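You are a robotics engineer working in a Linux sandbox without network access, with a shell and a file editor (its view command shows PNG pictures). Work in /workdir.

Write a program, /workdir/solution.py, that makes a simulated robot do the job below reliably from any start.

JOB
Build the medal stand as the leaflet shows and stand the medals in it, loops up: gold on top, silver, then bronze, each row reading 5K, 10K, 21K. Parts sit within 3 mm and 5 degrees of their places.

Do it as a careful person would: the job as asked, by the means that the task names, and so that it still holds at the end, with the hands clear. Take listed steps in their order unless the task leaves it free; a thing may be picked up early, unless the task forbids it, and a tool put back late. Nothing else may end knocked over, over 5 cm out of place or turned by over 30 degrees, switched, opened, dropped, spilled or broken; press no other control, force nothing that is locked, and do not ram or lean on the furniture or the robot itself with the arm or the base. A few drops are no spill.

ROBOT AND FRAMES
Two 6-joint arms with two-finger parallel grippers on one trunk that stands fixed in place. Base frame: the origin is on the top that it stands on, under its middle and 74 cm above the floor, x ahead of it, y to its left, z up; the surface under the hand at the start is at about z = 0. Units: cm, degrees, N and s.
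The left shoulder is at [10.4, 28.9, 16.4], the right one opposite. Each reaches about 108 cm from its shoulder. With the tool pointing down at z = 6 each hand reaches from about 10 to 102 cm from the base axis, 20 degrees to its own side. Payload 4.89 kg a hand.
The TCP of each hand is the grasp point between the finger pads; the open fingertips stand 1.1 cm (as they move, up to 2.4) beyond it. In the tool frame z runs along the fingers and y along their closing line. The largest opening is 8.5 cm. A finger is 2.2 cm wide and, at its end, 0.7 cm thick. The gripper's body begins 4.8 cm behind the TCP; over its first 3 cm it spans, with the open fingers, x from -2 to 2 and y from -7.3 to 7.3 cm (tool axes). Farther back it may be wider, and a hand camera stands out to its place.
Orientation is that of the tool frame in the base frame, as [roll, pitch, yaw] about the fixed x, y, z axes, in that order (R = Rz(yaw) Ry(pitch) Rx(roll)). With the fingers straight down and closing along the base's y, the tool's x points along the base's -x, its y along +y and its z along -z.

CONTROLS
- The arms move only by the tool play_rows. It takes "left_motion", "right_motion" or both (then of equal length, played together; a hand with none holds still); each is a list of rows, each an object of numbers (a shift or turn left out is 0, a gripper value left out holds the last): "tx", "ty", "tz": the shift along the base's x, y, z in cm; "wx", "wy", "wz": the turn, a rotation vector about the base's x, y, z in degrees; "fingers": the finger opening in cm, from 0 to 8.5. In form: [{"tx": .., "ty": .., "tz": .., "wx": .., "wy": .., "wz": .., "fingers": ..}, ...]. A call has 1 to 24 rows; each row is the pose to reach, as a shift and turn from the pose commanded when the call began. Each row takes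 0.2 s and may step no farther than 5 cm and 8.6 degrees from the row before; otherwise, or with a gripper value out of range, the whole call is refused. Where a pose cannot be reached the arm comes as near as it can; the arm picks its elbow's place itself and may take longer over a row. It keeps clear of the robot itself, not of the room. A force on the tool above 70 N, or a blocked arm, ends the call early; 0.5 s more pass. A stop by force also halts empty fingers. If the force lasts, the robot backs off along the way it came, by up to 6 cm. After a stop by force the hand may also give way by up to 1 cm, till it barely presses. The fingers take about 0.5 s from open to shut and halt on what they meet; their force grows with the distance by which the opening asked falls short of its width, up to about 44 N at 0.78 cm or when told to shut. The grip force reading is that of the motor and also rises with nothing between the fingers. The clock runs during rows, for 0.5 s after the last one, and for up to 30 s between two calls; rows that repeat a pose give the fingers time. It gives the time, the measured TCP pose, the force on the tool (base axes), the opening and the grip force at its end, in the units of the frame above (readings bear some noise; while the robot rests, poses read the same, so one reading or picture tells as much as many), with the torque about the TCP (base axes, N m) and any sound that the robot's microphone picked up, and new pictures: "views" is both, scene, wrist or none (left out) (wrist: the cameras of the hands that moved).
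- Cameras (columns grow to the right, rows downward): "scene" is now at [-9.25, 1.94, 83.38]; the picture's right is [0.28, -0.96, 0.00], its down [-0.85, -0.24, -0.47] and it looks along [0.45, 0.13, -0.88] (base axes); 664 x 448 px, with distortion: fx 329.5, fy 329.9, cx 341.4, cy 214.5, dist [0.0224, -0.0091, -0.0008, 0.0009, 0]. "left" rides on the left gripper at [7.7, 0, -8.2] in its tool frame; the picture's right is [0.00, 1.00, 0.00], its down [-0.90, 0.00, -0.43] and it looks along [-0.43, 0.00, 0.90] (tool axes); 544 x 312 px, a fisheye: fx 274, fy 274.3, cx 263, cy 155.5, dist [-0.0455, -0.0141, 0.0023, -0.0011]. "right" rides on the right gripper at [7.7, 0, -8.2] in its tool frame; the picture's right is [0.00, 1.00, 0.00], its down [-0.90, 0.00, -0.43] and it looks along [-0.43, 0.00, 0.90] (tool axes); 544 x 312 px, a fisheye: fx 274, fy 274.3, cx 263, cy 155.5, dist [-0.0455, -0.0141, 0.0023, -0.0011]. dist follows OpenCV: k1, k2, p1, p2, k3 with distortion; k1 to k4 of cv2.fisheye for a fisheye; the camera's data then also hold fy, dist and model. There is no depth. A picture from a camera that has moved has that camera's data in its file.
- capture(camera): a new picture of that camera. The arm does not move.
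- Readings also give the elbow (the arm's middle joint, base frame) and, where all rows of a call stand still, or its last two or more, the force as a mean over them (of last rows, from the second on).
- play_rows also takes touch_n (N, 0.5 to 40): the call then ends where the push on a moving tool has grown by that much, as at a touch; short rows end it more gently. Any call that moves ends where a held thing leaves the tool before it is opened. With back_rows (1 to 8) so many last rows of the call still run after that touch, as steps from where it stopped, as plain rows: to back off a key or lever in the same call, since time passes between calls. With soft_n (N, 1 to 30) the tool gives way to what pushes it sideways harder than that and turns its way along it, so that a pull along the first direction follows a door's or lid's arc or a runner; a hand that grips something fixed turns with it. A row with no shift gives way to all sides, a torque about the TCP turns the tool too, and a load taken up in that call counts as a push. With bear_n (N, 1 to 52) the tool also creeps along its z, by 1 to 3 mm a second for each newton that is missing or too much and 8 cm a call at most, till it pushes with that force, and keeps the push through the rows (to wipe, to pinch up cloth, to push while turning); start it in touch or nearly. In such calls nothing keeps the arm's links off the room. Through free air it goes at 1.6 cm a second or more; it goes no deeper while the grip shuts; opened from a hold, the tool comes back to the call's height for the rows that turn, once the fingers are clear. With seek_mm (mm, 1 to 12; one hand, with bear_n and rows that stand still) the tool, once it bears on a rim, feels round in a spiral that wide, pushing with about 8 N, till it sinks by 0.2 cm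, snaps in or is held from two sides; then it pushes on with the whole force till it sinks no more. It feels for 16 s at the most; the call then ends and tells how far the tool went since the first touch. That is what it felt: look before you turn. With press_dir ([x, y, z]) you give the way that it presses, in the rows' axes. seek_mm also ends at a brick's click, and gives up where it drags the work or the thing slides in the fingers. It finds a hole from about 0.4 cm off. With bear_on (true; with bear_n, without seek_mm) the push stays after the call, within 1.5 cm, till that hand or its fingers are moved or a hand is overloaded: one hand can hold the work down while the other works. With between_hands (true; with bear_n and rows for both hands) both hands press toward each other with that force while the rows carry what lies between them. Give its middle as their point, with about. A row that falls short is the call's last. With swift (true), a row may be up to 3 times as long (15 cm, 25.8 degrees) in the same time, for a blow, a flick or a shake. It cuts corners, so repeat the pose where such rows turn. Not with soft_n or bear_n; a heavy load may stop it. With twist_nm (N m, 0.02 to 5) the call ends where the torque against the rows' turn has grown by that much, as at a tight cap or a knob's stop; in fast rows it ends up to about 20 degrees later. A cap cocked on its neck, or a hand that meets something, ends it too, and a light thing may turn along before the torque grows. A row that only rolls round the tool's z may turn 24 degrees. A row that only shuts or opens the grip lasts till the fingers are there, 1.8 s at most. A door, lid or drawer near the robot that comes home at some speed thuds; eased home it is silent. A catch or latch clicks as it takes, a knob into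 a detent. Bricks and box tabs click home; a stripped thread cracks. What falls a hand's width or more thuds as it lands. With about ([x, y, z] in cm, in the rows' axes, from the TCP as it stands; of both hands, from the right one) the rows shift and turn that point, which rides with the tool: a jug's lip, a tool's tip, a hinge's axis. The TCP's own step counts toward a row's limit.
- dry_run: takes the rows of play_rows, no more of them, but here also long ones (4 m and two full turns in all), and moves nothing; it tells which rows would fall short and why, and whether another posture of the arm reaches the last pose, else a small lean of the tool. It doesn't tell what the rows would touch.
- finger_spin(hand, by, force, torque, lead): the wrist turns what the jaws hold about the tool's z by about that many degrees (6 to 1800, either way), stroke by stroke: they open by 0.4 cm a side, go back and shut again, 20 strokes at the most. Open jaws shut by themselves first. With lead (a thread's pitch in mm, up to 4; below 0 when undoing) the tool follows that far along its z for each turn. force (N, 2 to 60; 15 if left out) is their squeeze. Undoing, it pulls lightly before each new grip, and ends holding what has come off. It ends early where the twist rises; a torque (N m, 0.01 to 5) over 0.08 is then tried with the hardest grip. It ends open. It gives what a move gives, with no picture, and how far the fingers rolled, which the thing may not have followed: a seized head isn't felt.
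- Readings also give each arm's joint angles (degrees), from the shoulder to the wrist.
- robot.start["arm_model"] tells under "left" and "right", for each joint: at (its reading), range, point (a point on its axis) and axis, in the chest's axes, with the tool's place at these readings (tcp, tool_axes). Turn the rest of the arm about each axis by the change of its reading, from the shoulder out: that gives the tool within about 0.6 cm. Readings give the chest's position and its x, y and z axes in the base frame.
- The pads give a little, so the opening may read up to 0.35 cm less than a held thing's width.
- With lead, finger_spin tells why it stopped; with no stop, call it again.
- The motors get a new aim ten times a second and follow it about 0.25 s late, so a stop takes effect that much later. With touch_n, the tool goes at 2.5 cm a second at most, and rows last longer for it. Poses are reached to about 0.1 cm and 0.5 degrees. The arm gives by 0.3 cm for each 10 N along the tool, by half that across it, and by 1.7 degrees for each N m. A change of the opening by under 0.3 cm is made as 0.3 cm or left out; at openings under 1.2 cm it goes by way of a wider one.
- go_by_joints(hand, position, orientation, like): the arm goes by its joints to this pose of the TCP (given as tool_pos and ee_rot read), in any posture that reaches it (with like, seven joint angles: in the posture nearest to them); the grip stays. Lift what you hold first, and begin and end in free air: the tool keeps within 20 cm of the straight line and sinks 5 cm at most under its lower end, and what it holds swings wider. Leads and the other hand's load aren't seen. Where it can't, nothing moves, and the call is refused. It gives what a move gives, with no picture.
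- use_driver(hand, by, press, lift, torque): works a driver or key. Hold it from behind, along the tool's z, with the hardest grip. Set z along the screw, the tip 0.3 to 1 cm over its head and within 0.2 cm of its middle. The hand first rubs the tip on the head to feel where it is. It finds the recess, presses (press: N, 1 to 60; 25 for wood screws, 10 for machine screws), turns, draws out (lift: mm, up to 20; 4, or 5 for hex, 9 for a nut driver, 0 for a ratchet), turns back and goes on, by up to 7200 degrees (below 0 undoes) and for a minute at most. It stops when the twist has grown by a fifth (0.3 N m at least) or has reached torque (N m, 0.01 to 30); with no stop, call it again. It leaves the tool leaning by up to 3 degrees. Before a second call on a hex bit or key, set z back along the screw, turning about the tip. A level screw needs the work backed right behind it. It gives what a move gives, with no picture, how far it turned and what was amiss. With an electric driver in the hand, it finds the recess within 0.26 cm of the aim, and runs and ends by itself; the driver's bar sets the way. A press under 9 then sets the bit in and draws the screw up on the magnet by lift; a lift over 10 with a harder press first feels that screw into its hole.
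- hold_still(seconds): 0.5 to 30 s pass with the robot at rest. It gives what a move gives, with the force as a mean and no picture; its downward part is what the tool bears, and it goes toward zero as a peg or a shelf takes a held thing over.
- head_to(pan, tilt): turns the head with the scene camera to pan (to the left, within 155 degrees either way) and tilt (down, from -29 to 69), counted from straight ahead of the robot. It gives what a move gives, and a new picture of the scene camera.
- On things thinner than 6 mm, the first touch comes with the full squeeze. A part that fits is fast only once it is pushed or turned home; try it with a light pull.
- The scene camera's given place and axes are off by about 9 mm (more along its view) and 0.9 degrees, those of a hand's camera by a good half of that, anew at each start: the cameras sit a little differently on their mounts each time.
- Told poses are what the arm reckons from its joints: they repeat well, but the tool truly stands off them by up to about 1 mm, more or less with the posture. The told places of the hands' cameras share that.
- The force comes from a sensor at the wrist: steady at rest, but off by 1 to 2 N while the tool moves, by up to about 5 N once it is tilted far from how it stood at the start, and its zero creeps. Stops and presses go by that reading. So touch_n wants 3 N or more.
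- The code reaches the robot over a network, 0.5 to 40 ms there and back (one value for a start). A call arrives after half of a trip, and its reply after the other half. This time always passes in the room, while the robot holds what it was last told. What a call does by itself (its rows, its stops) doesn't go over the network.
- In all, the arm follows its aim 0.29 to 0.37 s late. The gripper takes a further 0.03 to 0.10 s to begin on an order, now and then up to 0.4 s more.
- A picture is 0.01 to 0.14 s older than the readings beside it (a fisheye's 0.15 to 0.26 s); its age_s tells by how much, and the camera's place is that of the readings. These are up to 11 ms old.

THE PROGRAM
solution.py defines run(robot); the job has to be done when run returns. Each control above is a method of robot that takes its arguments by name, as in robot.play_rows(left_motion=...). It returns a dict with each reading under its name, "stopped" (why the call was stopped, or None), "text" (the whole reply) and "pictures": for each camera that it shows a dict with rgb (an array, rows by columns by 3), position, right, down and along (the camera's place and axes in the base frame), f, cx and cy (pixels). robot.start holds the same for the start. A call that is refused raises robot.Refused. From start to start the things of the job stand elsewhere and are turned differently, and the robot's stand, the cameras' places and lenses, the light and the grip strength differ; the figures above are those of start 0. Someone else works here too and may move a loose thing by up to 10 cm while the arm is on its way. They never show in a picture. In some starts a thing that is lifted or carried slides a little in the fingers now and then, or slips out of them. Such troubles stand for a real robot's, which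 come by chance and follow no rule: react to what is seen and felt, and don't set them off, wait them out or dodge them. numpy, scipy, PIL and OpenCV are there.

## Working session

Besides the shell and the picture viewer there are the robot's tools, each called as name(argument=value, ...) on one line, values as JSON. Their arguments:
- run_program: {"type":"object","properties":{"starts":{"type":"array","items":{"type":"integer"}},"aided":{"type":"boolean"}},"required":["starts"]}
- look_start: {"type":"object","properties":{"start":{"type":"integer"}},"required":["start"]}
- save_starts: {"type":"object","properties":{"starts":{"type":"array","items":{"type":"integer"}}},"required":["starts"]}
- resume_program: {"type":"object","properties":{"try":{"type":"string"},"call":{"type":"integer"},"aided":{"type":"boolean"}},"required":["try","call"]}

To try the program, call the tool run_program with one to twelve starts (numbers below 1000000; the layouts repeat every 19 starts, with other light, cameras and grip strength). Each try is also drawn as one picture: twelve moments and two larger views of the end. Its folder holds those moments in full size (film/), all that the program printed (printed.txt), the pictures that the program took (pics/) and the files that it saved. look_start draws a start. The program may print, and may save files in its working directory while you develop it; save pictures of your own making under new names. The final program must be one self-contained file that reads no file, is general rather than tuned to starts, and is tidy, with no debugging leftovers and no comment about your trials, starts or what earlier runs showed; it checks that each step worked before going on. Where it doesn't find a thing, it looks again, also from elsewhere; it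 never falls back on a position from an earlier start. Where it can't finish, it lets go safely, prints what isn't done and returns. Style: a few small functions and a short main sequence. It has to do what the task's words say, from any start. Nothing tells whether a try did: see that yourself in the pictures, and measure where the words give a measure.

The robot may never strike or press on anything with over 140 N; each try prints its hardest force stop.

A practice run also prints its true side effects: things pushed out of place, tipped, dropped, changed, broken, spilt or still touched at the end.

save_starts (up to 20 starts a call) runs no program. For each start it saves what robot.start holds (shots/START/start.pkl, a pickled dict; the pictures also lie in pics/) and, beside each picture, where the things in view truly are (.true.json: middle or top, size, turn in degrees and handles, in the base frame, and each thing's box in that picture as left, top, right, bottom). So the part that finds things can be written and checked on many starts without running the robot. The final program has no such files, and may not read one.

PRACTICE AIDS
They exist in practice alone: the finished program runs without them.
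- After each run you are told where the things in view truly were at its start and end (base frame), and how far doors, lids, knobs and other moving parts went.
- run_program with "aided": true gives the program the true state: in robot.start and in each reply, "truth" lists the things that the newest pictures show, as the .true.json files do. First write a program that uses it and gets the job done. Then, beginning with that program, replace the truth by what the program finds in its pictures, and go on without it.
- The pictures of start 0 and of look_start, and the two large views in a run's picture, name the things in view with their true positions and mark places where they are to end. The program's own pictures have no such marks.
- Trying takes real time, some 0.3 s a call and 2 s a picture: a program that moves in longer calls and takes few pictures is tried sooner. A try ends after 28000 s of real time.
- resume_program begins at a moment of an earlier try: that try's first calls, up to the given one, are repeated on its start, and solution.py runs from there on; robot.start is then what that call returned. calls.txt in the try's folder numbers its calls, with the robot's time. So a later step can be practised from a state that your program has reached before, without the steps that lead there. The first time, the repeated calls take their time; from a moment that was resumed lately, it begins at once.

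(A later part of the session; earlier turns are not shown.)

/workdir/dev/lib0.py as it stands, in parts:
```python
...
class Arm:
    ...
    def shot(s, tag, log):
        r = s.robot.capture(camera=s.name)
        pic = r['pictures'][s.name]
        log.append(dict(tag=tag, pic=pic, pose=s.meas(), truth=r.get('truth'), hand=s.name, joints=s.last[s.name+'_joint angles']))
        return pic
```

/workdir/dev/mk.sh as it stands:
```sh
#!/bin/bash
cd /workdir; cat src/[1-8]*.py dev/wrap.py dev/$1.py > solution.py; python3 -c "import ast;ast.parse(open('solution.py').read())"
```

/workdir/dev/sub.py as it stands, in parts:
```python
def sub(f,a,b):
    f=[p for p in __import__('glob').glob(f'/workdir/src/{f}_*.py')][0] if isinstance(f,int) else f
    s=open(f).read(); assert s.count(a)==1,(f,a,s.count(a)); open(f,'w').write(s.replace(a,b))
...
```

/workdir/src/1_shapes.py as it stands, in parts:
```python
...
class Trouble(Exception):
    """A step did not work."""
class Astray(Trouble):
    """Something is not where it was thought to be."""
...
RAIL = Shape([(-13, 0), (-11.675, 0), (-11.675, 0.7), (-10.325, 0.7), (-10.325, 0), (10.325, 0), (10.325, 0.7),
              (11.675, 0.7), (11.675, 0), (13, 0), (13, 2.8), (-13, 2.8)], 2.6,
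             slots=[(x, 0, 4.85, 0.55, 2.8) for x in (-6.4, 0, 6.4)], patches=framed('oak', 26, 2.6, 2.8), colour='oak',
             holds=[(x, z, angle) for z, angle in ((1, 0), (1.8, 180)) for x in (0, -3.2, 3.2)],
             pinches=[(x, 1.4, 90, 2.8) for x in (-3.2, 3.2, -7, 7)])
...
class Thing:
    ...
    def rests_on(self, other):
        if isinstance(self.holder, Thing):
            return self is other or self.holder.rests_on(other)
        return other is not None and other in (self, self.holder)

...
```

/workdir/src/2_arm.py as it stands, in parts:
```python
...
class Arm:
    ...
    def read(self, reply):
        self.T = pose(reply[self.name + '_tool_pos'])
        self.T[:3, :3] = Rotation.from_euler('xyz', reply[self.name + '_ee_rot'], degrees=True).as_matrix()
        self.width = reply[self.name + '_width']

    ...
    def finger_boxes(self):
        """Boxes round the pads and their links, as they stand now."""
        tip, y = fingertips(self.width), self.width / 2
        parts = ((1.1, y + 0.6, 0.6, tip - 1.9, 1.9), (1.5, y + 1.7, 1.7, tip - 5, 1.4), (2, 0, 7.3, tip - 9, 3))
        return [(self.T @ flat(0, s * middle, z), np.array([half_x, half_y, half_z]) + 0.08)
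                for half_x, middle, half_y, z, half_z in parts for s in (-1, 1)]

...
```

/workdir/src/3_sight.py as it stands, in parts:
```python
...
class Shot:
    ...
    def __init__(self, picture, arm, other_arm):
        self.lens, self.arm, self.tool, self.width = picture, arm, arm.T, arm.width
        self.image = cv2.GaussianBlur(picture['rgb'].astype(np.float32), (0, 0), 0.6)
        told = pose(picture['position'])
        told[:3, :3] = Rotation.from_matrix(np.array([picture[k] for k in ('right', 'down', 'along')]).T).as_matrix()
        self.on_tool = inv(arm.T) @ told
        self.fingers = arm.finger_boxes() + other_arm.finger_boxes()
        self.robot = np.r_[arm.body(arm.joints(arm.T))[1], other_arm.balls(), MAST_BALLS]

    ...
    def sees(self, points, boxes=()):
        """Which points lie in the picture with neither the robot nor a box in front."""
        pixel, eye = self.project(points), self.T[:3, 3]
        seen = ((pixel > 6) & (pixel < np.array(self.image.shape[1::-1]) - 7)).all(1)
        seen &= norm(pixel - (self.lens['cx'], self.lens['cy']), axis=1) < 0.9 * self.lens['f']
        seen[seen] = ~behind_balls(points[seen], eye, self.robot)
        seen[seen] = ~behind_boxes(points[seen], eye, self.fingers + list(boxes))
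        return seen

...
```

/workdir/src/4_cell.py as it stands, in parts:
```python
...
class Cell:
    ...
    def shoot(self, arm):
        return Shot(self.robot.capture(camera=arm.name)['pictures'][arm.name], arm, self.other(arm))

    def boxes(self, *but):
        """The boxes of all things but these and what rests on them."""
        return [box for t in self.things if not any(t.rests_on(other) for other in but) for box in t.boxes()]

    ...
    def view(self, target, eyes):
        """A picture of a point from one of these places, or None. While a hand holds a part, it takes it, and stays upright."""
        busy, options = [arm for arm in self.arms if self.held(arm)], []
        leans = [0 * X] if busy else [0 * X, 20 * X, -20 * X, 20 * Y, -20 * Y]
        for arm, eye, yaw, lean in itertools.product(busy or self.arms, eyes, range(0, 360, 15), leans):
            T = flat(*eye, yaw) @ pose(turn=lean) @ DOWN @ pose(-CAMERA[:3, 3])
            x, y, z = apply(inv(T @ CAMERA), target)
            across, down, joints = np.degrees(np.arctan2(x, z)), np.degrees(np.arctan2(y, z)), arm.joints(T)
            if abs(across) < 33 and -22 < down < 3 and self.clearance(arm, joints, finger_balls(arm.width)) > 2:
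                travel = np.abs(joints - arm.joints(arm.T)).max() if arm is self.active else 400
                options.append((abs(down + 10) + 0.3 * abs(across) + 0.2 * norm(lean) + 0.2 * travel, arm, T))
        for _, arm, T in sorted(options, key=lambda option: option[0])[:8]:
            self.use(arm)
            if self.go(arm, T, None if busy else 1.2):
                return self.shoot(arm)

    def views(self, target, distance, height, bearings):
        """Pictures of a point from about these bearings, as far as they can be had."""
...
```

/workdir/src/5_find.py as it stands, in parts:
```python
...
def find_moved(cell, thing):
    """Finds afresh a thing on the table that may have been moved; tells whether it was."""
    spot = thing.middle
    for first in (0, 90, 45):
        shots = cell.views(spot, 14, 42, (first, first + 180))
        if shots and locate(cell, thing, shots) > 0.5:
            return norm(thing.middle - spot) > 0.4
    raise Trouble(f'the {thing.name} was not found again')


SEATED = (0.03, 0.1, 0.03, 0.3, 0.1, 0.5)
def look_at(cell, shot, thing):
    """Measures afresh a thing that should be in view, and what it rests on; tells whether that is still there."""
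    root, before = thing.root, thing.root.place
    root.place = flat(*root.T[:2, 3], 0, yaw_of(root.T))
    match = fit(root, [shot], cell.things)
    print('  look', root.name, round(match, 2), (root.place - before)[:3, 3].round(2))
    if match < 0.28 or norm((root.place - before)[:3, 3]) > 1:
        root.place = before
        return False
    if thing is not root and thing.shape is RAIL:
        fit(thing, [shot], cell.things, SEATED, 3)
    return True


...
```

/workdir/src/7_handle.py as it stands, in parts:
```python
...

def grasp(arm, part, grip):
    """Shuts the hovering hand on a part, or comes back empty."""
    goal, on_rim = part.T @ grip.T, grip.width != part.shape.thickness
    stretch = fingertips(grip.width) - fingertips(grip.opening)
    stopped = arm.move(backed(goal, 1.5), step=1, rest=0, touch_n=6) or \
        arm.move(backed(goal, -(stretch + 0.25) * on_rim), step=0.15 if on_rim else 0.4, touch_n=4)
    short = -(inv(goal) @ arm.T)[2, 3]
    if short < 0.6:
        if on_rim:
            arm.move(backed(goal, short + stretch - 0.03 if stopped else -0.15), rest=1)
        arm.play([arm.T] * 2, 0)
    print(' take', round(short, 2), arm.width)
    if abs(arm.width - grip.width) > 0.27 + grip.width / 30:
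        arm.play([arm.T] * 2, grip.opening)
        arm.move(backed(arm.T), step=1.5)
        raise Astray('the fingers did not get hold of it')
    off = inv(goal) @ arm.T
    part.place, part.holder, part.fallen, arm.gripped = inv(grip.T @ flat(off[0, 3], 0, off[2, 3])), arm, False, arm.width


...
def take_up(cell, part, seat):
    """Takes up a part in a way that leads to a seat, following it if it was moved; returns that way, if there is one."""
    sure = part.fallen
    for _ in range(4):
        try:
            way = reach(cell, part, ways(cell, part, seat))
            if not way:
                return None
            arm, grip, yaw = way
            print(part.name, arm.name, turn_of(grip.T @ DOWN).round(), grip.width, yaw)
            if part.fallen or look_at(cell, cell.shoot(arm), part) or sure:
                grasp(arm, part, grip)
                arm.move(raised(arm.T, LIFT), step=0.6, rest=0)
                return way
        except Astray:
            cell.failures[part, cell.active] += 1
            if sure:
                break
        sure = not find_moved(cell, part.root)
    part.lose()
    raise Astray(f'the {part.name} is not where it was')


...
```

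View /workdir/pics/m.png

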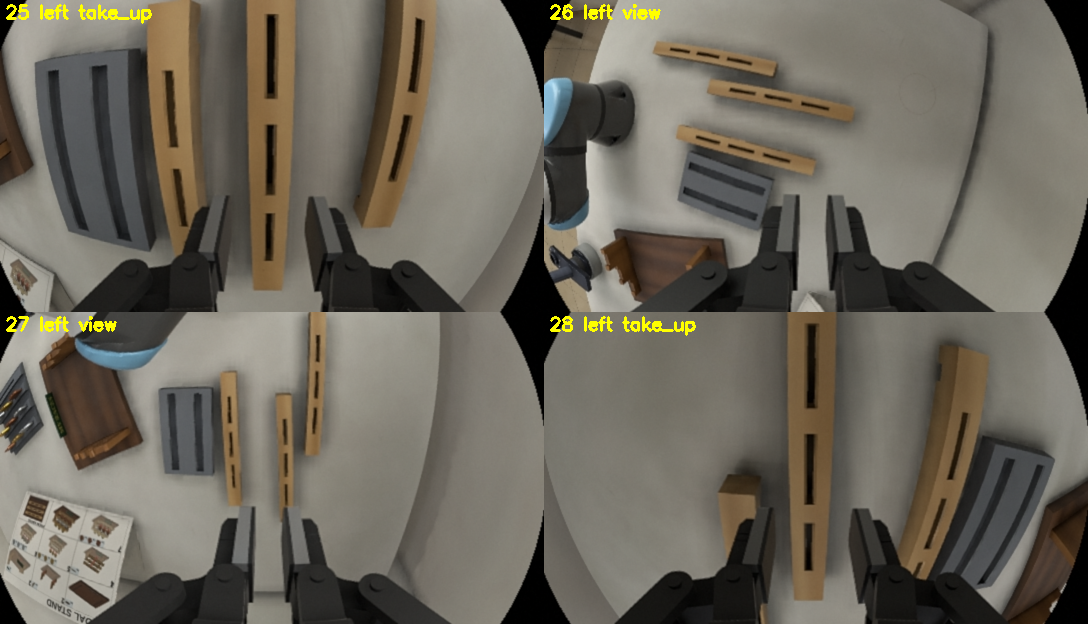

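```bash
cd /workdir && cp -r src old/src_v5 && cat dev/sub.py && python3 - <<'E'
exec(open('/workdir/dev/sub.py').read())
sub(5,"if match < 0.28 or norm","if match < 0.42 or norm")
sub(5,'''    spot = thing.middle
    for first in (0, 90, 45):''','''    place, spot = thing.place, thing.middle
    for first in (0, 90, 45):''')
sub(5,'''            return norm(thing.middle - spot) > 0.4
    raise Trouble(f'the {thing.name} was not found again')''','''            return norm(thing.middle - spot) > 0.4
        thing.place = place
    thing.fallen = thing.shape is RAIL
    raise Astray(f'the {thing.name} was not found again')''')
sub(4,'''                return self.shoot(arm)

    def views''','''                shot = self.shoot(arm)
                shot.hands += [box for t in self.things if t.rests_on(arm) for box in t.boxes(0.5)]
                return shot

    def views''')
sub(3,"self.fingers = arm.finger_boxes()","self.hands = arm.finger_boxes()")
sub(3,"self.fingers + list(boxes)","self.hands + list(boxes)")
sub(7,'''def grasp(arm, part, grip):
    """Shuts the hovering hand on a part, or comes back empty."""''','''def grasp(arm, part, grip, is_there=lambda: True):
    """Lowers the hovering hand round a part and shuts it if the part is still there, or comes back empty."""''')
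sub(7,"    if short < 0.6:\n","    if short < 0.6 and is_there():\n")
sub(7,'''    sure = part.fallen
    for _ in range(4):
        try:
            way = reach''','''    def is_there():
        return part.fallen or look_at(cell, cell.shoot(arm), part) or sure
    sure = part.fallen
    for _ in range(4):
        try:
            way = reach''')
sub(7,'''            if part.fallen or look_at(cell, cell.shoot(arm), part) or sure:
                grasp(arm, part, grip)''','''            if is_there():
                grasp(arm, part, grip, is_there)''')
E
grep -n "\.fingers" dev/*.py src/*.py | head; dev/mk.sh e11
```

```text
def sub(f,a,b):
    f=[p for p in __import__('glob').glob(f'/workdir/src/{f}_*.py')][0] if isinstance(f,int) else f
    s=open(f).read(); assert s.count(a)==1,(f,a,s.count(a)); open(f,'w').write(s.replace(a,b))
def between(f,a,b,new):
    f=[p for p in __import__('glob').glob(f'/workdir/src/{f}_*.py')][0]
    s=open(f).read(); i=s.index(a); j=s.index(b,i+1) if b else len(s); open(f,'w').write(s[:i]+new+s[j:])
```

run_program(starts=[29,30,19,22,28,36], aided=true)

```text
start 29: the program ran to its end; ended at 588 s after 352 calls; force stops 0; side effects: none; picture: runs/018_start29/film.png
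truly, at the start (base frame, cm): medal stand base middle [28.9, 10.3, 1.0], turned 17.0 degrees; stepped side middle [37.9, 36.8, 6.1], turned -92.0 degrees; stepped side middle [37.7, 31.8, 6.1], turned -92.0 degrees; slotted rail middle [39.7, 42.9, 1.4], turned 1.0 degrees; slotted rail middle [36.4, 49.0, 1.4], turned 3.0 degrees; slotted rail middle [28.6, 57.7, 1.4], turned 0.0 degrees; title plate middle [21.8, -22.1, 2.3], turned -68.0 degrees; round bronze medal middle [31.0, -18.3, 3.5], turned -68.0 degrees; six sided bronze medal middle [38.1, -22.4, 3.4], turned -68.0 degrees; square bronze medal middle [24.0, -14.3, 3.3], turned -68.0 degrees; round silver medal middle [33.3, -10.5, 3.5], turned -68.0 degrees; six sided silver medal middle [28.8, -26.1, 3.4], turned -68.0 degrees; square silver medal middle [28.6, -12.4, 3.3], turned -68.0 degrees; round gold medal middle [26.4, -20.2, 3.5], turned -68.0 degrees; six sided gold medal middle [33.4, -24.3, 3.4], turned -68.0 degrees; square gold medal middle [35.7, -16.4, 3.3], turned -68.0 degrees
truly, at the end (base frame, cm): medal stand base middle [28.9, 10.5, 1.0], turned 17.0 degrees; stepped side middle [38.9, 15.3, 6.1], turned 18.0 degrees; stepped side middle [17.9, 8.7, 6.1], turned 18.0 degrees; slotted rail middle [39.7, 42.9, 1.4], turned 1.0 degrees; slotted rail middle [36.4, 49.0, 1.4], turned 3.0 degrees; slotted rail middle [28.6, 57.7, 1.4], turned 0.0 degrees; title plate middle [31.6, -1.8, 0.2], turned 13.0 degrees; round bronze medal middle [31.0, -18.3, 3.5], turned -68.0 degrees; six sided bronze medal middle [38.1, -22.4, 3.4], turned -68.0 degrees; square bronze medal middle [24.0, -14.3, 3.3], turned -68.0 degrees; round silver medal middle [33.3, -10.5, 3.5], turned -68.0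 degrees; six sided silver medal middle [28.8, -26.1, 3.4], turned -68.0 degrees; square silver medal middle [28.6, -12.4, 3.3], turned -68.0 degrees; round gold medal middle [26.4, -20.2, 3.5], turned -68.0 degrees; six sided gold medal middle [33.4, -24.3, 3.4], turned -68.0 degrees; square gold medal middle [35.7, -16.4, 3.3], turned -68.0 degrees

start 30: the program ran to its end; ended at 4400 s after 1879 calls; force stops 1, the hardest at 70 N; side effects: none; picture: runs/018_start30/film.png
truly, at the start (base frame, cm): medal stand base middle [35.8, 8.0, 1.0], turned -92.0 degrees; stepped side middle [44.4, 33.7, 6.1], turned -97.0 degrees; stepped side middle [43.8, 28.7, 6.1], turned -97.0 degrees; slotted rail middle [44.2, 42.1, 1.4], turned 171.0 degrees; slotted rail middle [44.0, 51.7, 1.4], turned -12.0 degrees; slotted rail middle [30.9, 63.7, 1.4], turned -169.0 degrees; title plate middle [15.7, -19.0, 2.3], turned -90.0 degrees; round bronze medal middle [25.7, -18.9, 3.5], turned -90.0 degrees; six sided bronze medal middle [30.7, -25.3, 3.4], turned -90.0 degrees; square bronze medal middle [20.6, -12.6, 3.3], turned -90.0 degrees; round silver medal middle [30.6, -12.5, 3.5], turned -90.0 degrees; six sided silver medal middle [20.7, -25.4, 3.4], turned -90.0 degrees; square silver medal middle [25.6, -12.5, 3.3], turned -90.0 degrees; round gold medal middle [20.7, -19.0, 3.5], turned -90.0 degrees; six sided gold medal middle [25.7, -25.3, 3.4], turned -90.0 degrees; square gold medal middle [30.7, -18.9, 3.3], turned -90.0 degrees
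truly, at the end (base frame, cm): medal stand base middle [35.8, 8.0, 1.0], turned -92.0 degrees; stepped side middle [37.5, 18.9, 6.1], turned -91.0 degrees; stepped side middle [37.0, -3.0, 6.1], turned -92.0 degrees; slotted rail middle [21.0, 7.9, 1.4], turned 90.0 degrees; slotted rail middle [51.0, -2.0, 1.4], turned -90.0 degrees; slotted rail middle [32.2, 8.1, 5.1], turned 89.0 degrees; title plate middle [27.3, 8.2, 2.7], turned -92.0 degrees; round bronze medal middle [25.6, -19.0, 3.5], turned -90.0 degrees; six sided bronze medal middle [30.6, -25.4, 3.4], turned -90.0 degrees; square bronze medal middle [20.5, -12.6, 3.3], turned -90.0 degrees; round silver medal middle [30.5, -12.5, 3.5], turned -90.0 degrees; six sided silver medal middle [20.6, -25.4, 3.4], turned -90.0 degrees; square silver medal middle [25.5, -12.6, 3.3], turned -90.0 degrees; round gold medal middle [39.8, -19.2, 0.2], turned 61.0 degrees; six sided gold medal middle [25.6, -25.4, 3.4], turned -90.0 degrees; square gold medal middle [30.6, -19.0, 3.3], turned -90.0 degrees

start 19: the program ran to its end; ended at 1310 s after 676 calls; force stops 0; side effects: none; picture: runs/018_start19/film.png
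truly, at the start (base frame, cm): medal stand base middle [25.0, 13.2, 1.0], turned 6.0 degrees; stepped side middle [26.4, 34.8, 6.1], turned -86.0 degrees; stepped side middle [26.7, 29.8, 6.1], turned -86.0 degrees; slotted rail middle [32.0, 43.5, 1.4], turned -2.0 degrees; slotted rail middle [31.5, 48.3, 1.4], turned 0.0 degrees; slotted rail middle [32.2, 58.3, 1.4], turned -6.0 degrees; title plate middle [12.2, -11.5, 2.3], turned -99.0 degrees; round bronze medal middle [22.1, -13.1, 3.5], turned -99.0 degrees; six sided bronze medal middle [26.0, -20.2, 3.4], turned -99.0 degrees; square bronze medal middle [18.1, -6.0, 3.3], turned -99.0 degrees; round silver medal middle [28.0, -7.5, 3.5], turned -99.0 degrees; six sided silver medal middle [16.1, -18.6, 3.4], turned -99.0 degrees; square silver medal middle [23.1, -6.8, 3.3], turned -99.0 degrees; round gold medal middle [17.1, -12.3, 3.5], turned -99.0 degrees; six sided gold medal middle [21.1, -19.4, 3.4], turned -99.0 degrees; square gold medal middle [27.0, -13.9, 3.3], turned -99.0 degrees
truly, at the end (base frame, cm): medal stand base middle [25.0, 13.3, 1.0], turned 6.0 degrees; stepped side middle [35.7, 15.8, 6.1], turned 5.0 degrees; stepped side middle [13.8, 13.7, 6.1], turned 5.0 degrees; slotted rail middle [24.4, 19.7, 11.1], turned -174.0 degrees; slotted rail middle [24.7, 14.8, 8.1], turned 6.0 degrees; slotted rail middle [25.3, 9.8, 5.1], turned -174.0 degrees; title plate middle [25.8, 4.8, 2.7], turned 6.0 degrees; round bronze medal middle [19.1, 9.3, 7.9], turned 6.0 degrees; six sided bronze medal middle [25.5, 9.9, 7.8], turned -175.0 degrees; square bronze medal middle [31.7, 10.4, 7.7], turned 5.0 degrees; round silver medal middle [18.4, 14.1, 10.9], turned 6.0 degrees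; six sided silver medal middle [24.9, 14.8, 10.8], turned 6.0 degrees; square silver medal middle [31.2, 15.4, 10.7], turned 6.0 degrees; round gold medal middle [18.0, 19.1, 13.9], turned 6.0 degrees; six sided gold medal middle [24.4, 19.7, 13.8], turned 6.0 degrees; square gold medal middle [30.7, 20.4, 13.7], turned 6.0 degrees

start 22: the program ran to its end; ended at 1725 s after 778 calls; force stops 0; side effects: md goldk was dropped, not set down; md silverk was dropped, not set down; md goldk was dropped, not set down; md bronzek was dropped, not set down; picture: runs/018_start22/film.png
truly, at the start (base frame, cm): medal stand base middle [30.6, -7.0, 1.0], turned -179.0 degrees; stepped side middle [28.1, 17.0, 6.1], turned -88.0 degrees; stepped side middle [28.3, 12.0, 6.1], turned -88.0 degrees; slotted rail middle [44.4, 44.3, 1.4], turned -153.0 degrees; slotted rail middle [50.1, 33.8, 1.4], turned 2.0 degrees; slotted rail middle [44.6, 26.5, 1.4], turned 4.0 degrees; title plate middle [21.8, -43.4, 2.3], turned -81.0 degrees; round bronze medal middle [31.7, -41.9, 3.5], turned -81.0 degrees; six sided bronze medal middle [37.6, -47.5, 3.4], turned -81.0 degrees; square bronze medal middle [25.8, -36.3, 3.3], turned -81.0 degrees; round silver medal middle [35.7, -34.8, 3.5], turned -81.0 degrees; six sided silver medal middle [27.7, -49.0, 3.4], turned -81.0 degrees; square silver medal middle [30.8, -35.6, 3.3], turned -81.0 degrees; round gold medal middle [26.8, -42.7, 3.5], turned -81.0 degrees; six sided gold medal middle [32.7, -48.3, 3.4], turned -81.0 degrees; square gold medal middle [36.7, -41.2, 3.3], turned -81.0 degrees
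truly, at the end (base frame, cm): medal stand base middle [30.6, -7.1, 1.0], turned -180.0 degrees; stepped side middle [41.7, -8.5, 6.1], turned -180.0 degrees; stepped side middle [19.7, -8.8, 6.1], turned -180.0 degrees; slotted rail middle [30.8, -13.6, 11.1], turned 1.0 degrees; slotted rail middle [30.7, -8.6, 8.1], turned -179.0 degrees; slotted rail middle [30.6, -3.6, 5.1], turned -179.0 degrees; title plate middle [30.5, 1.4, 2.7], turned -179.0 degrees; round bronze medal middle [37.0, -3.5, 7.9], turned -179.0 degrees; six sided bronze medal middle [30.6, -3.6, 7.8], turned -179.0 degrees; square bronze medal middle [24.2, -3.7, 7.7], turned -179.0 degrees; round silver medal middle [37.0, -8.6, 10.9], turned -179.0 degrees; six sided silver medal middle [30.8, -8.8, 10.8], turned -179.0 degrees; square silver medal middle [24.4, -8.7, 10.7], turned 1.0 degrees; round gold medal middle [37.2, -13.5, 13.9], turned -179.0 degrees; six sided gold medal middle [30.7, -13.6, 13.8], turned -179.0 degrees; square gold medal middle [24.3, -13.7, 13.7], turned 0.0 degrees

start 28: the program ran to its end; ended at 714 s after 412 calls; force stops 0; side effects: none; picture: runs/018_start28/film.png
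truly, at the start (base frame, cm): medal stand base middle [22.9, -6.2, 1.0], turned -6.0 degrees; stepped side middle [22.5, 21.4, 6.1], turned -52.0 degrees; stepped side middle [25.6, 17.4, 6.1], turned -52.0 degrees; slotted rail middle [39.9, 32.4, 1.4], turned 3.0 degrees; slotted rail middle [35.3, 38.8, 1.4], turned -2.0 degrees; slotted rail middle [32.3, 48.5, 1.4], turned -167.0 degrees; title plate middle [19.9, -30.0, 2.3], turned -94.0 degrees; round bronze medal middle [29.9, -30.7, 3.5], turned -94.0 degrees; six sided bronze medal middle [34.4, -37.4, 3.4], turned -94.0 degrees; square bronze medal middle [25.3, -23.9, 3.3], turned -94.0 degrees; round silver medal middle [35.3, -24.6, 3.5], turned -94.0 degrees; six sided silver medal middle [24.5, -36.7, 3.4], turned -94.0 degrees; square silver medal middle [30.3, -24.3, 3.3], turned -94.0 degrees; round gold medal middle [24.9, -30.3, 3.5], turned -94.0 degrees; six sided gold medal middle [29.5, -37.0, 3.4], turned -94.0 degrees; square gold medal middle [34.9, -31.0, 3.3], turned -94.0 degrees
truly, at the end (base frame, cm): medal stand base middle [22.9, -6.0, 1.0], turned -5.0 degrees; stepped side middle [34.0, -5.5, 6.1], turned -6.0 degrees; stepped side middle [12.1, -3.4, 6.1], turned -5.0 degrees; slotted rail middle [39.9, 32.4, 1.4], turned 3.0 degrees; slotted rail middle [35.3, 38.8, 1.4], turned -2.0 degrees; slotted rail middle [32.3, 48.5, 1.4], turned -167.0 degrees; title plate middle [19.3, -25.7, 2.0], turned -60.0 degrees; round bronze medal middle [29.9, -30.7, 3.5], turned -94.0 degrees; six sided bronze medal middle [34.4, -37.4, 3.4], turned -94.0 degrees; square bronze medal middle [25.3, -23.9, 3.3], turned -94.0 degrees; round silver medal middle [35.3, -24.6, 3.5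], turned -94.0 degrees; six sided silver medal middle [24.5, -36.7, 3.4], turned -94.0 degrees; square silver medal middle [30.3, -24.3, 3.3], turned -94.0 degrees; round gold medal middle [24.9, -30.3, 3.5], turned -94.0 degrees; six sided gold medal middle [29.5, -37.0, 3.4], turned -94.0 degrees; square gold medal middle [34.9, -31.0, 3.3], turned -94.0 degrees

start 36: the program ran to its end; ended at 4957 s after 2110 calls; force stops 1, the hardest at 70 N; side effects: none; picture: runs/018_start36/film.png
truly, at the start (base frame, cm): medal stand base middle [33.8, -8.8, 1.0], turned 91.0 degrees; stepped side middle [33.5, 15.0, 6.1], turned -90.0 degrees; stepped side middle [33.5, 10.0, 6.1], turned -90.0 degrees; slotted rail middle [56.3, 17.0, 1.4], turned -159.0 degrees; slotted rail middle [45.9, 28.2, 1.4], turned -1.0 degrees; slotted rail middle [29.1, 40.1, 1.4], turned 17.0 degrees; title plate middle [23.7, -43.9, 2.3], turned -74.0 degrees; round bronze medal middle [33.4, -41.2, 3.5], turned -74.0 degrees; six sided bronze medal middle [39.9, -45.9, 3.4], turned -74.0 degrees; square bronze medal middle [26.8, -36.4, 3.3], turned -74.0 degrees; round silver medal middle [36.4, -33.6, 3.5], turned -74.0 degrees; six sided silver medal middle [30.3, -48.7, 3.4], turned -74.0 degrees; square silver medal middle [31.6, -35.0, 3.3], turned -74.0 degrees; round gold medal middle [28.5, -42.5, 3.5], turned -74.0 degrees; six sided gold medal middle [35.1, -47.3, 3.4], turned -74.0 degrees; square gold medal middle [38.2, -39.8, 3.3], turned -74.0 degrees
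truly, at the end (base frame, cm): medal stand base middle [33.5, -8.6, 1.0], turned 91.0 degrees; stepped side middle [32.2, -19.5, 6.1], turned 91.0 degrees; stepped side middle [31.9, 2.4, 6.1], turned 91.0 degrees; slotted rail middle [37.0, -8.6, 5.1], turned -89.0 degrees; slotted rail middle [32.0, -8.6, 8.1], turned -89.0 degrees; slotted rail middle [51.0, 4.0, 1.4], turned 90.0 degrees; title plate middle [42.0, -8.5, 2.7], turned 91.0 degrees; round bronze medal middle [33.5, -41.6, 3.5], turned -73.0 degrees; six sided bronze medal middle [40.1, -46.2, 3.4], turned -73.0 degrees; square bronze medal middle [26.9, -36.9, 3.3], turned -73.0 degrees; round silver medal middle [36.4, -34.0, 3.5], turned -73.0 degrees; six sided silver medal middle [30.5, -49.1, 3.4], turned -74.0 degrees; square silver medal middle [31.6, -35.4, 3.3], turned -73.0 degrees; round gold medal middle [26.9, -29.9, 0.2], turned 133.0 degrees; six sided gold medal middle [35.4, -47.7, 3.4], turned -73.0 degrees; square gold medal middle [38.3, -40.1, 3.3], turned -73.0 degrees
```

```bash
cd /workdir && python3 dev/sm.py 018_start29,018_start28,018_start22,018_start19 190 | grep -v "look .* 0\.[5-9]"
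```

```text
== 018_start19 llllllllllllllllllrl
76 side left [ 0. -0. 180.] 1.2 0
89 locate side rack 0.86 [26.5 32.3]
119 side left [ 0. -0. 0.] 1.2 0
125 DROP at 20 40 [21.4 20.2 28. ]
128 MISHAP it slipped out of the fingers
150 wide 5 [(0.25, [18.9, 17.1, 20.4]), (0.16, [14.0, 12.9, 0.3]), (0.36, [26.5, 29.6, 1.8]), (0.79, [20.0, 18.2, 2.1]), (0.8, [20.0, 18.2, 2.1]), (0.81, [20.0, 18.2, 2.1]), (0.81, [20.0, 18
164 close 4 0.83 [20.05 18.19 7.1 ] [ 0. -0. 1.]
236 rail left [ 0. 12. 0.] 2.6 0
242 DROP at 25 29 [25.4 14.8 19.5]
245 MISHAP it slipped out of the fingers
268 wide 5 [(0.16, [24.9, 15.0, 13.4]), (0.93, [24.7, 14.8, 6.7]), (0.93, [24.7, 14.8, 6.7]), (0.93, [24.7, 14.8, 6.7]), (0.93, [24.7, 14.8, 6.7]), (0.93, [24.7, 14.8, 6.7]), (0.93, [24.7, 1
282 close 4 0.92 [24.76 14.74 8.11] [ 0. -0. 1.]
309 gold 5K medal left [ 0. -0. 0.] 0.4 0
321 locate medal rack 0.8 [ 19.5 -12.6]
325 gold 5K medal left [ 0. -0. 0.] 0.4 0
329 look medal rack 0.25 [ 0. -0.04 -0.01]
483 bronze 10K medal left [ 0. -0. 0.] 0.4 0
489 DROP at 8 28 [ 27.8 -11.6 27.9]
491 MISHAP it slipped out of the fingers
514 wide 5 [(0.0, [27.5, -7.6, 22.6]), (0.52, [27.2, 9.9, 4.7]), (0.0, [24.8, -22.4, 0.2]), (0.84, [34.1, -14.7, 0.2]), (0.84, [34.1, -14.7, 0.2]), (0.83, [34.1, -14.7, 0.2]), (0.63, [18.3, 
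531 close 4 0.86 [ 34.39 -11.98 0.28] [-0.01 -1. 0.03]
535 bronze 10K medal left [ 81. -47. 47.] 4.85 None
539 take -0.29 0.0
541 MISHAP the bronze 10K medal is not where it was
562 wide 5 [(0.37, [34.1, -14.2, 0.5]), (0.49, [24.5, 10.0, 5.0]), (0.0, [25.1, -18.9, 1.1]), (0.83, [33.2, -14.0, 0.2]), (0.83, [33.3, -14.0, 0.3]), (0.83, [33.3, -14.0, 0.3]), (0.83, [33.3
579 close 4 0.85 [ 33.55 -11.29 0.23] [-0.01 -1. 0.01]
588 bronze 10K medal right [ -0. 127. -127.] 5.55 None
592 take -0.3 5.57
598 in hand 0.66 [ 0. -0.02 -0.02] [-0.5 1.1 1.8] [33. 2. 21.] [ 87. 0. 157.]
620 slid 0.48
638 insert {(0, 0): 0.81, (-0.12, 0.0): 1.17, (0.12, 0.0): 0.65, (0.0, -0.12): 0.66, (0.0, 0.12): 1.17, (-0.12, -0.12): 0.82, (0.12, -0.12): 0.68, (-0.12, 0.12): 1.07, (0.12, 0.12): 0.83}
641 seek [ 0.14 0.2 -0.67]
! 127 heard: thud
! 244 heard: thud
! 490 heard: thud
== 018_start22 lllllllrrrrrrrlrrrlll
214 gold 5K medal left [-19. 0. 179.] 0.4 0
229 slid 0.28
244 gold 10K medal right [ 0. -0. 0.] 0.4 0
250 DROP at 34 47 [ 34.8 -21.5 26.2]
254 MISHAP it slipped out of the fingers
277 wide 5 [(0.0, [33.5, -17.8, 21.0]), (0.0, [29.3, -14.1, 10.6]), (0.0, [33.7, -48.7, 0.6]), (0.84, [35.2, -22.5, -0.0]), (0.84, [35.1, -22.4, -0.0]), (0.0, [35.5, -12.8, 15.1]), (0.0, [16
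293 close 4 0.85 [ 35.13 -22.46 2.76] [-0. 0. 1.]
318 gold 21K medal right [ 0. -0. 0.] 0.4 0
324 DROP at 13 47 [ 36.3 -34. 25.6]
327 MISHAP it slipped out of the fingers
332 check title plate False 0.33 [ 0.01 0. -0.11] [-0.1 -0.3 0. ]
355 wide 5 [(0.0, [35.4, -32.6, 20.0]), (0.0, [22.7, -13.5, 11.3]), (0.0, [36.3, -42.6, 0.4]), (0.79, [40.7, -37.4, 2.3]), (0.79, [40.7, -37.5, 2.3]), (0.79, [40.7, -37.4, 2.4]), (0.0, [22.3
373 close 4 0.83 [ 43.01 -38.73 2.3 ] [-1. -0. -0.01]
423 silver 10K medal right [ 19. -0. 179.] 0.4 0
439 slid 0.42
450 silver 21K medal right [ 0. -0. 0.] 0.4 0
458 MISHAP it slipped out of the fingers
483 wide 5 [(0.33, [31.1, -34.8, 21.0]), (0.0, [24.1, -9.4, 8.9]), (0.4, [30.1, -37.2, 1.0]), (0.88, [30.8, -35.7, 2.4]), (0.88, [30.8, -35.8, 2.4]), (0.88, [30.8, -35.8, 2.4]), (0.88, [30.8
501 close 4 0.91 [ 33.42 -35.25 2.38] [-0.02 -1. 0. ]
510 silver 21K medal left [ 69. -69. 69.] 4.6 None
514 take -0.5 4.6
517 MISHAP it slipped out of the fingers
543 wide 5 [(0.27, [31.8, -33.3, 20.3]), (0.0, [23.9, -9.0, 8.7]), (0.41, [31.9, -33.9, 0.9]), (0.86, [31.8, -40.1, 2.4]), (0.86, [31.8, -40.1, 2.4]), (0.85, [31.8, -40.1, 2.4]), (0.86, [31.
560 close 4 0.9 [ 34.45 -39.91 2.39] [-0.01 -1. 0.01]
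564 silver 21K medal right [ 69. -69. 69.] 4.6 None
568 take -0.41 4.6
574 in hand 0.61 [ 0.01 -0.03 -0.05] [-4.4 -0.3 -0.6] [34. -0. 20.] [ 0. -0. 0.]
634 bronze 10K medal right [ 0. -0. 0.] 0.4 0
640 DROP at 19 51 [ 41.7 -31.7 26.6]
643 MISHAP it slipped out of the fingers
668 wide 5 [(0.0, [40.4, -29.9, 21.4]), (0.0, [31.6, -3.8, 4.5]), (0.0, [38.9, -47.8, 0.3]), (0.83, [41.5, -32.0, 0.3]), (0.82, [41.5, -32.0, 0.2]), (0.83, [41.5, -32.0, 0.3]), (0.49, [15.1,
686 close 4 0.87 [ 40.64 -29.39 0.31] [ 0.01 -1. -0. ]
694 bronze 10K medal left [ 81. -47. 47.] 4.85 None
698 take -0.35 4.85
703 in hand 0.42 [-0.13 0.09 -0.02] [-1.3 0.3 -3.6] [30. 0. 20.] [ 0. -0. 0.]
737 bronze 21K medal left [ 0. -0. 0.] 0.4 0
750 locate medal rack 0.97 [ 29.2 -42.4]
! 253 heard: thud
! 326 heard: thud
! 458 stopped in row 5 (right hand): the held thing left the tool; the commanded pose is now the measured one
! 517 heard: thud, thud
! 517 stopped in row 6 (left hand): the held thing left the tool; the commanded pose is now the measured one
! 642 heard: thud
== 018_start28 lll
121 title plate left [ 0. -0. 0.] 0.4 0
127 DROP at 8 24 [ 21.4 -24.2 19.7]
129 MISHAP it slipped out of the fingers
150 wide 5 [(0.16, [23.0, -22.7, 15.9]), (0.57, [22.2, -12.7, 0.1]), (0.45, [19.6, -30.5, 2.7]), (0.43, [17.7, -26.2, 3.9]), (0.43, [17.7, -25.9, 3.6]), (0.46, [17.7, -26.2, 4.0]), (0.34, [1
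165 close 4 0.0 [ 22.34 -12.52 0.93] [ 0. 0.83 -0.56]
180 close 4 0.4 [ 18.74 -26.21 2.44] [-0.34 -0.44 0.83]
202 wide 5 [(0.25, [21.6, -22.2, 18.8]), (0.0, [22.3, -14.1, 1.4]), (0.35, [20.4, -28.2, -0.5]), (0.36, [17.0, -25.2, 0.4]), (0.36, [17.2, -25.5, -0.1]), (0.36, [17.1, -25.4, 0.4]), (0.37, [
219 wide 5 [(0.19, [21.9, -22.4, 19.1]), (0.0, [22.1, -17.0, -1.4]), (0.48, [20.0, -30.2, 0.4]), (0.41, [18.2, -24.9, 3.8]), (0.39, [18.5, -25.1, 4.0]), (0.44, [18.7, -25.1, 4.3]), (0.36, [1
238 close 4 0.21 [ 20.05 -29.97 1.33] [0.15 0.32 0.94]
252 close 4 0.49 [ 18.92 -25.83 2.71] [ 0.08 0.16 -0.98]
270 wide 5 [(0.0, [21.8, -21.9, 18.9]), (0.17, [22.0, -14.7, 4.0]), (0.2, [19.9, -30.0, 0.7]), (0.36, [41.0, -0.5, 5.9]), (0.4, [41.2, -0.6, 5.4]), (0.49, [41.4, -0.5, 4.8]), (0.28, [40.3, -
276 close 2 0.27 [41.56 -2.06 4.41] [-0.53 0.51 -0.67]
294 wide 5 [(0.22, [21.5, -22.3, 15.4]), (0.57, [22.2, -14.3, 1.7]), (0.0, [21.0, -30.0, 1.5]), (0.24, [19.0, -25.9, 3.2]), (0.39, [20.0, -22.9, 5.7]), (0.5, [21.4, -25.2, 4.9]), (0.41, [21.
310 close 4 0.0 [ 22.38 -14.32 -0.04] [-0.08 -0. -1. ]
323 close 4 0.47 [ 20.74 -23.87 5.81] [-0.67 0.7 0.26]
340 wide 4 [(0.0, [21.8, -21.9, 15.5]), (0.0, [22.2, -14.4, 1.1]), (0.0, [19.9, -30.0, 4.1]), (0.37, [17.5, 37.2, 3.8]), (0.36, [17.9, 38.8, 3.9]), (0.42, [13.8, 38.3, 0.9]), (0.37, [13.8, 3
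357 close 3 0.47 [13.32 40.17 0.79] [0.69 0.61 0.39]
376 wide 5 [(0.12, [20.0, -22.5, 14.7]), (0.49, [22.3, -16.2, 3.5]), (0.37, [22.5, -30.0, 3.2]), (0.7, [20.3, -23.9, 5.7]), (0.0, [19.6, -23.7, 5.2]), (0.58, [19.8, -26.6, 3.7]), (0.0, [19.5
394 close 4 0.33 [ 19.81 -24.7 5.43] [-0.57 0.62 0.53]
409 close 4 0.34 [ 19.75 -24.58 5.28] [-0.58 0.66 0.48]
409 Stopped: the title plate could not be got back. Not in place: title plate, rail, rail, rail, gold 5K medal, gold 10K medal, gold 21K medal, silver 5K medal, silver 10K medal, silver 21K 
! 128 heard: thud
== 018_start29 llll
125 title plate left [ 0. -0. 0.] 0.4 0
131 DROP at 15 24 [31.4 0.6 19.3]
134 MISHAP it slipped out of the fingers
138 check side False 0.81 [-0.19 0.09 0.21] [-0.8 0.7 -0.3]
159 wide 5 [(0.37, [31.2, 2.4, 18.7]), (0.0, [31.4, 2.3, 2.0]), (0.0, [21.8, -22.4, 4.1]), (0.23, [31.5, -1.5, 3.1]), (0.32, [31.6, -1.5, 2.8]), (0.32, [31.4, -1.6, 3.1]), (0.28, [31.1, -0.2
177 wide 5 [(0.19, [31.0, 1.8, 18.3]), (0.0, [30.4, 7.0, -0.9]), (0.53, [21.5, -21.4, 3.4]), (0.33, [31.7, -2.9, 1.4]), (0.46, [31.1, 0.4, 2.4]), (0.36, [30.8, -0.6, 3.4]), (0.28, [30.4, -1.
191 close 4 0.17 [ 21.41 -22.57 1.25] [-0.22 0.09 -0.97]
205 close 4 0.52 [31.52 -1. 0.2 ] [0.02 0.57 0.82]
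222 wide 5 [(0.35, [31.1, 3.0, 17.8]), (0.0, [31.0, 2.6, 4.9]), (0.0, [21.6, -22.0, 0.8]), (0.57, [31.6, -2.5, 0.6]), (0.71, [31.5, -2.2, 1.1]), (0.63, [31.4, -2.6, 1.7]), (0.65, [31.4, -2.5
238 close 4 0.53 [31.26 -0.54 1.46] [ 0.16 0.97 -0.18]
253 close 4 0.56 [32.05 -1.36 0.55] [-0.17 -0.99 -0.02]
257 title plate left [88. 20. 20.] 3.4 None
259 take 1.16 4.56
261 MISHAP the title plate is not where it was
265 check side False 0.83 [-0.13 0.1 0.23] [-0.9 0.8 -0.2]
285 wide 5 [(0.48, [32.0, -3.4, 0.1]), (0.47, [31.4, 2.1, 4.3]), (0.38, [22.0, -20.2, 2.6]), (0.34, [31.2, -2.0, -0.2]), (0.27, [31.1, -2.2, 3.0]), (0.36, [31.4, -2.0, -0.0]), (0.34, [31.4, 
300 close 4 0.54 [31.59 -1.77 0.64] [ 0.04 -0.97 0.25]
316 close 4 0.38 [31.63 2.01 1.77] [-0.03 0.25 0.97]
333 wide 5 [(0.97, [32.1, -3.5, 0.1]), (0.0, [31.5, 3.4, 0.3]), (0.86, [21.8, -22.0, 4.6]), (0.41, [30.5, -0.2, 2.5]), (0.41, [31.0, -0.2, 3.1]), (0.31, [30.6, -0.7, 3.0]), (0.25, [30.5, -0.
349 close 4 0.96 [31.69 -1.87 0.18] [ 0. -1. 0.07]
349 Stopped: the title plate could not be got back. Not in place: title plate, rail, rail, rail, gold 5K medal, gold 10K medal, gold 21K medal, silver 5K medal, silver 10K medal, silver 21K 
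! 133 heard: thud
```

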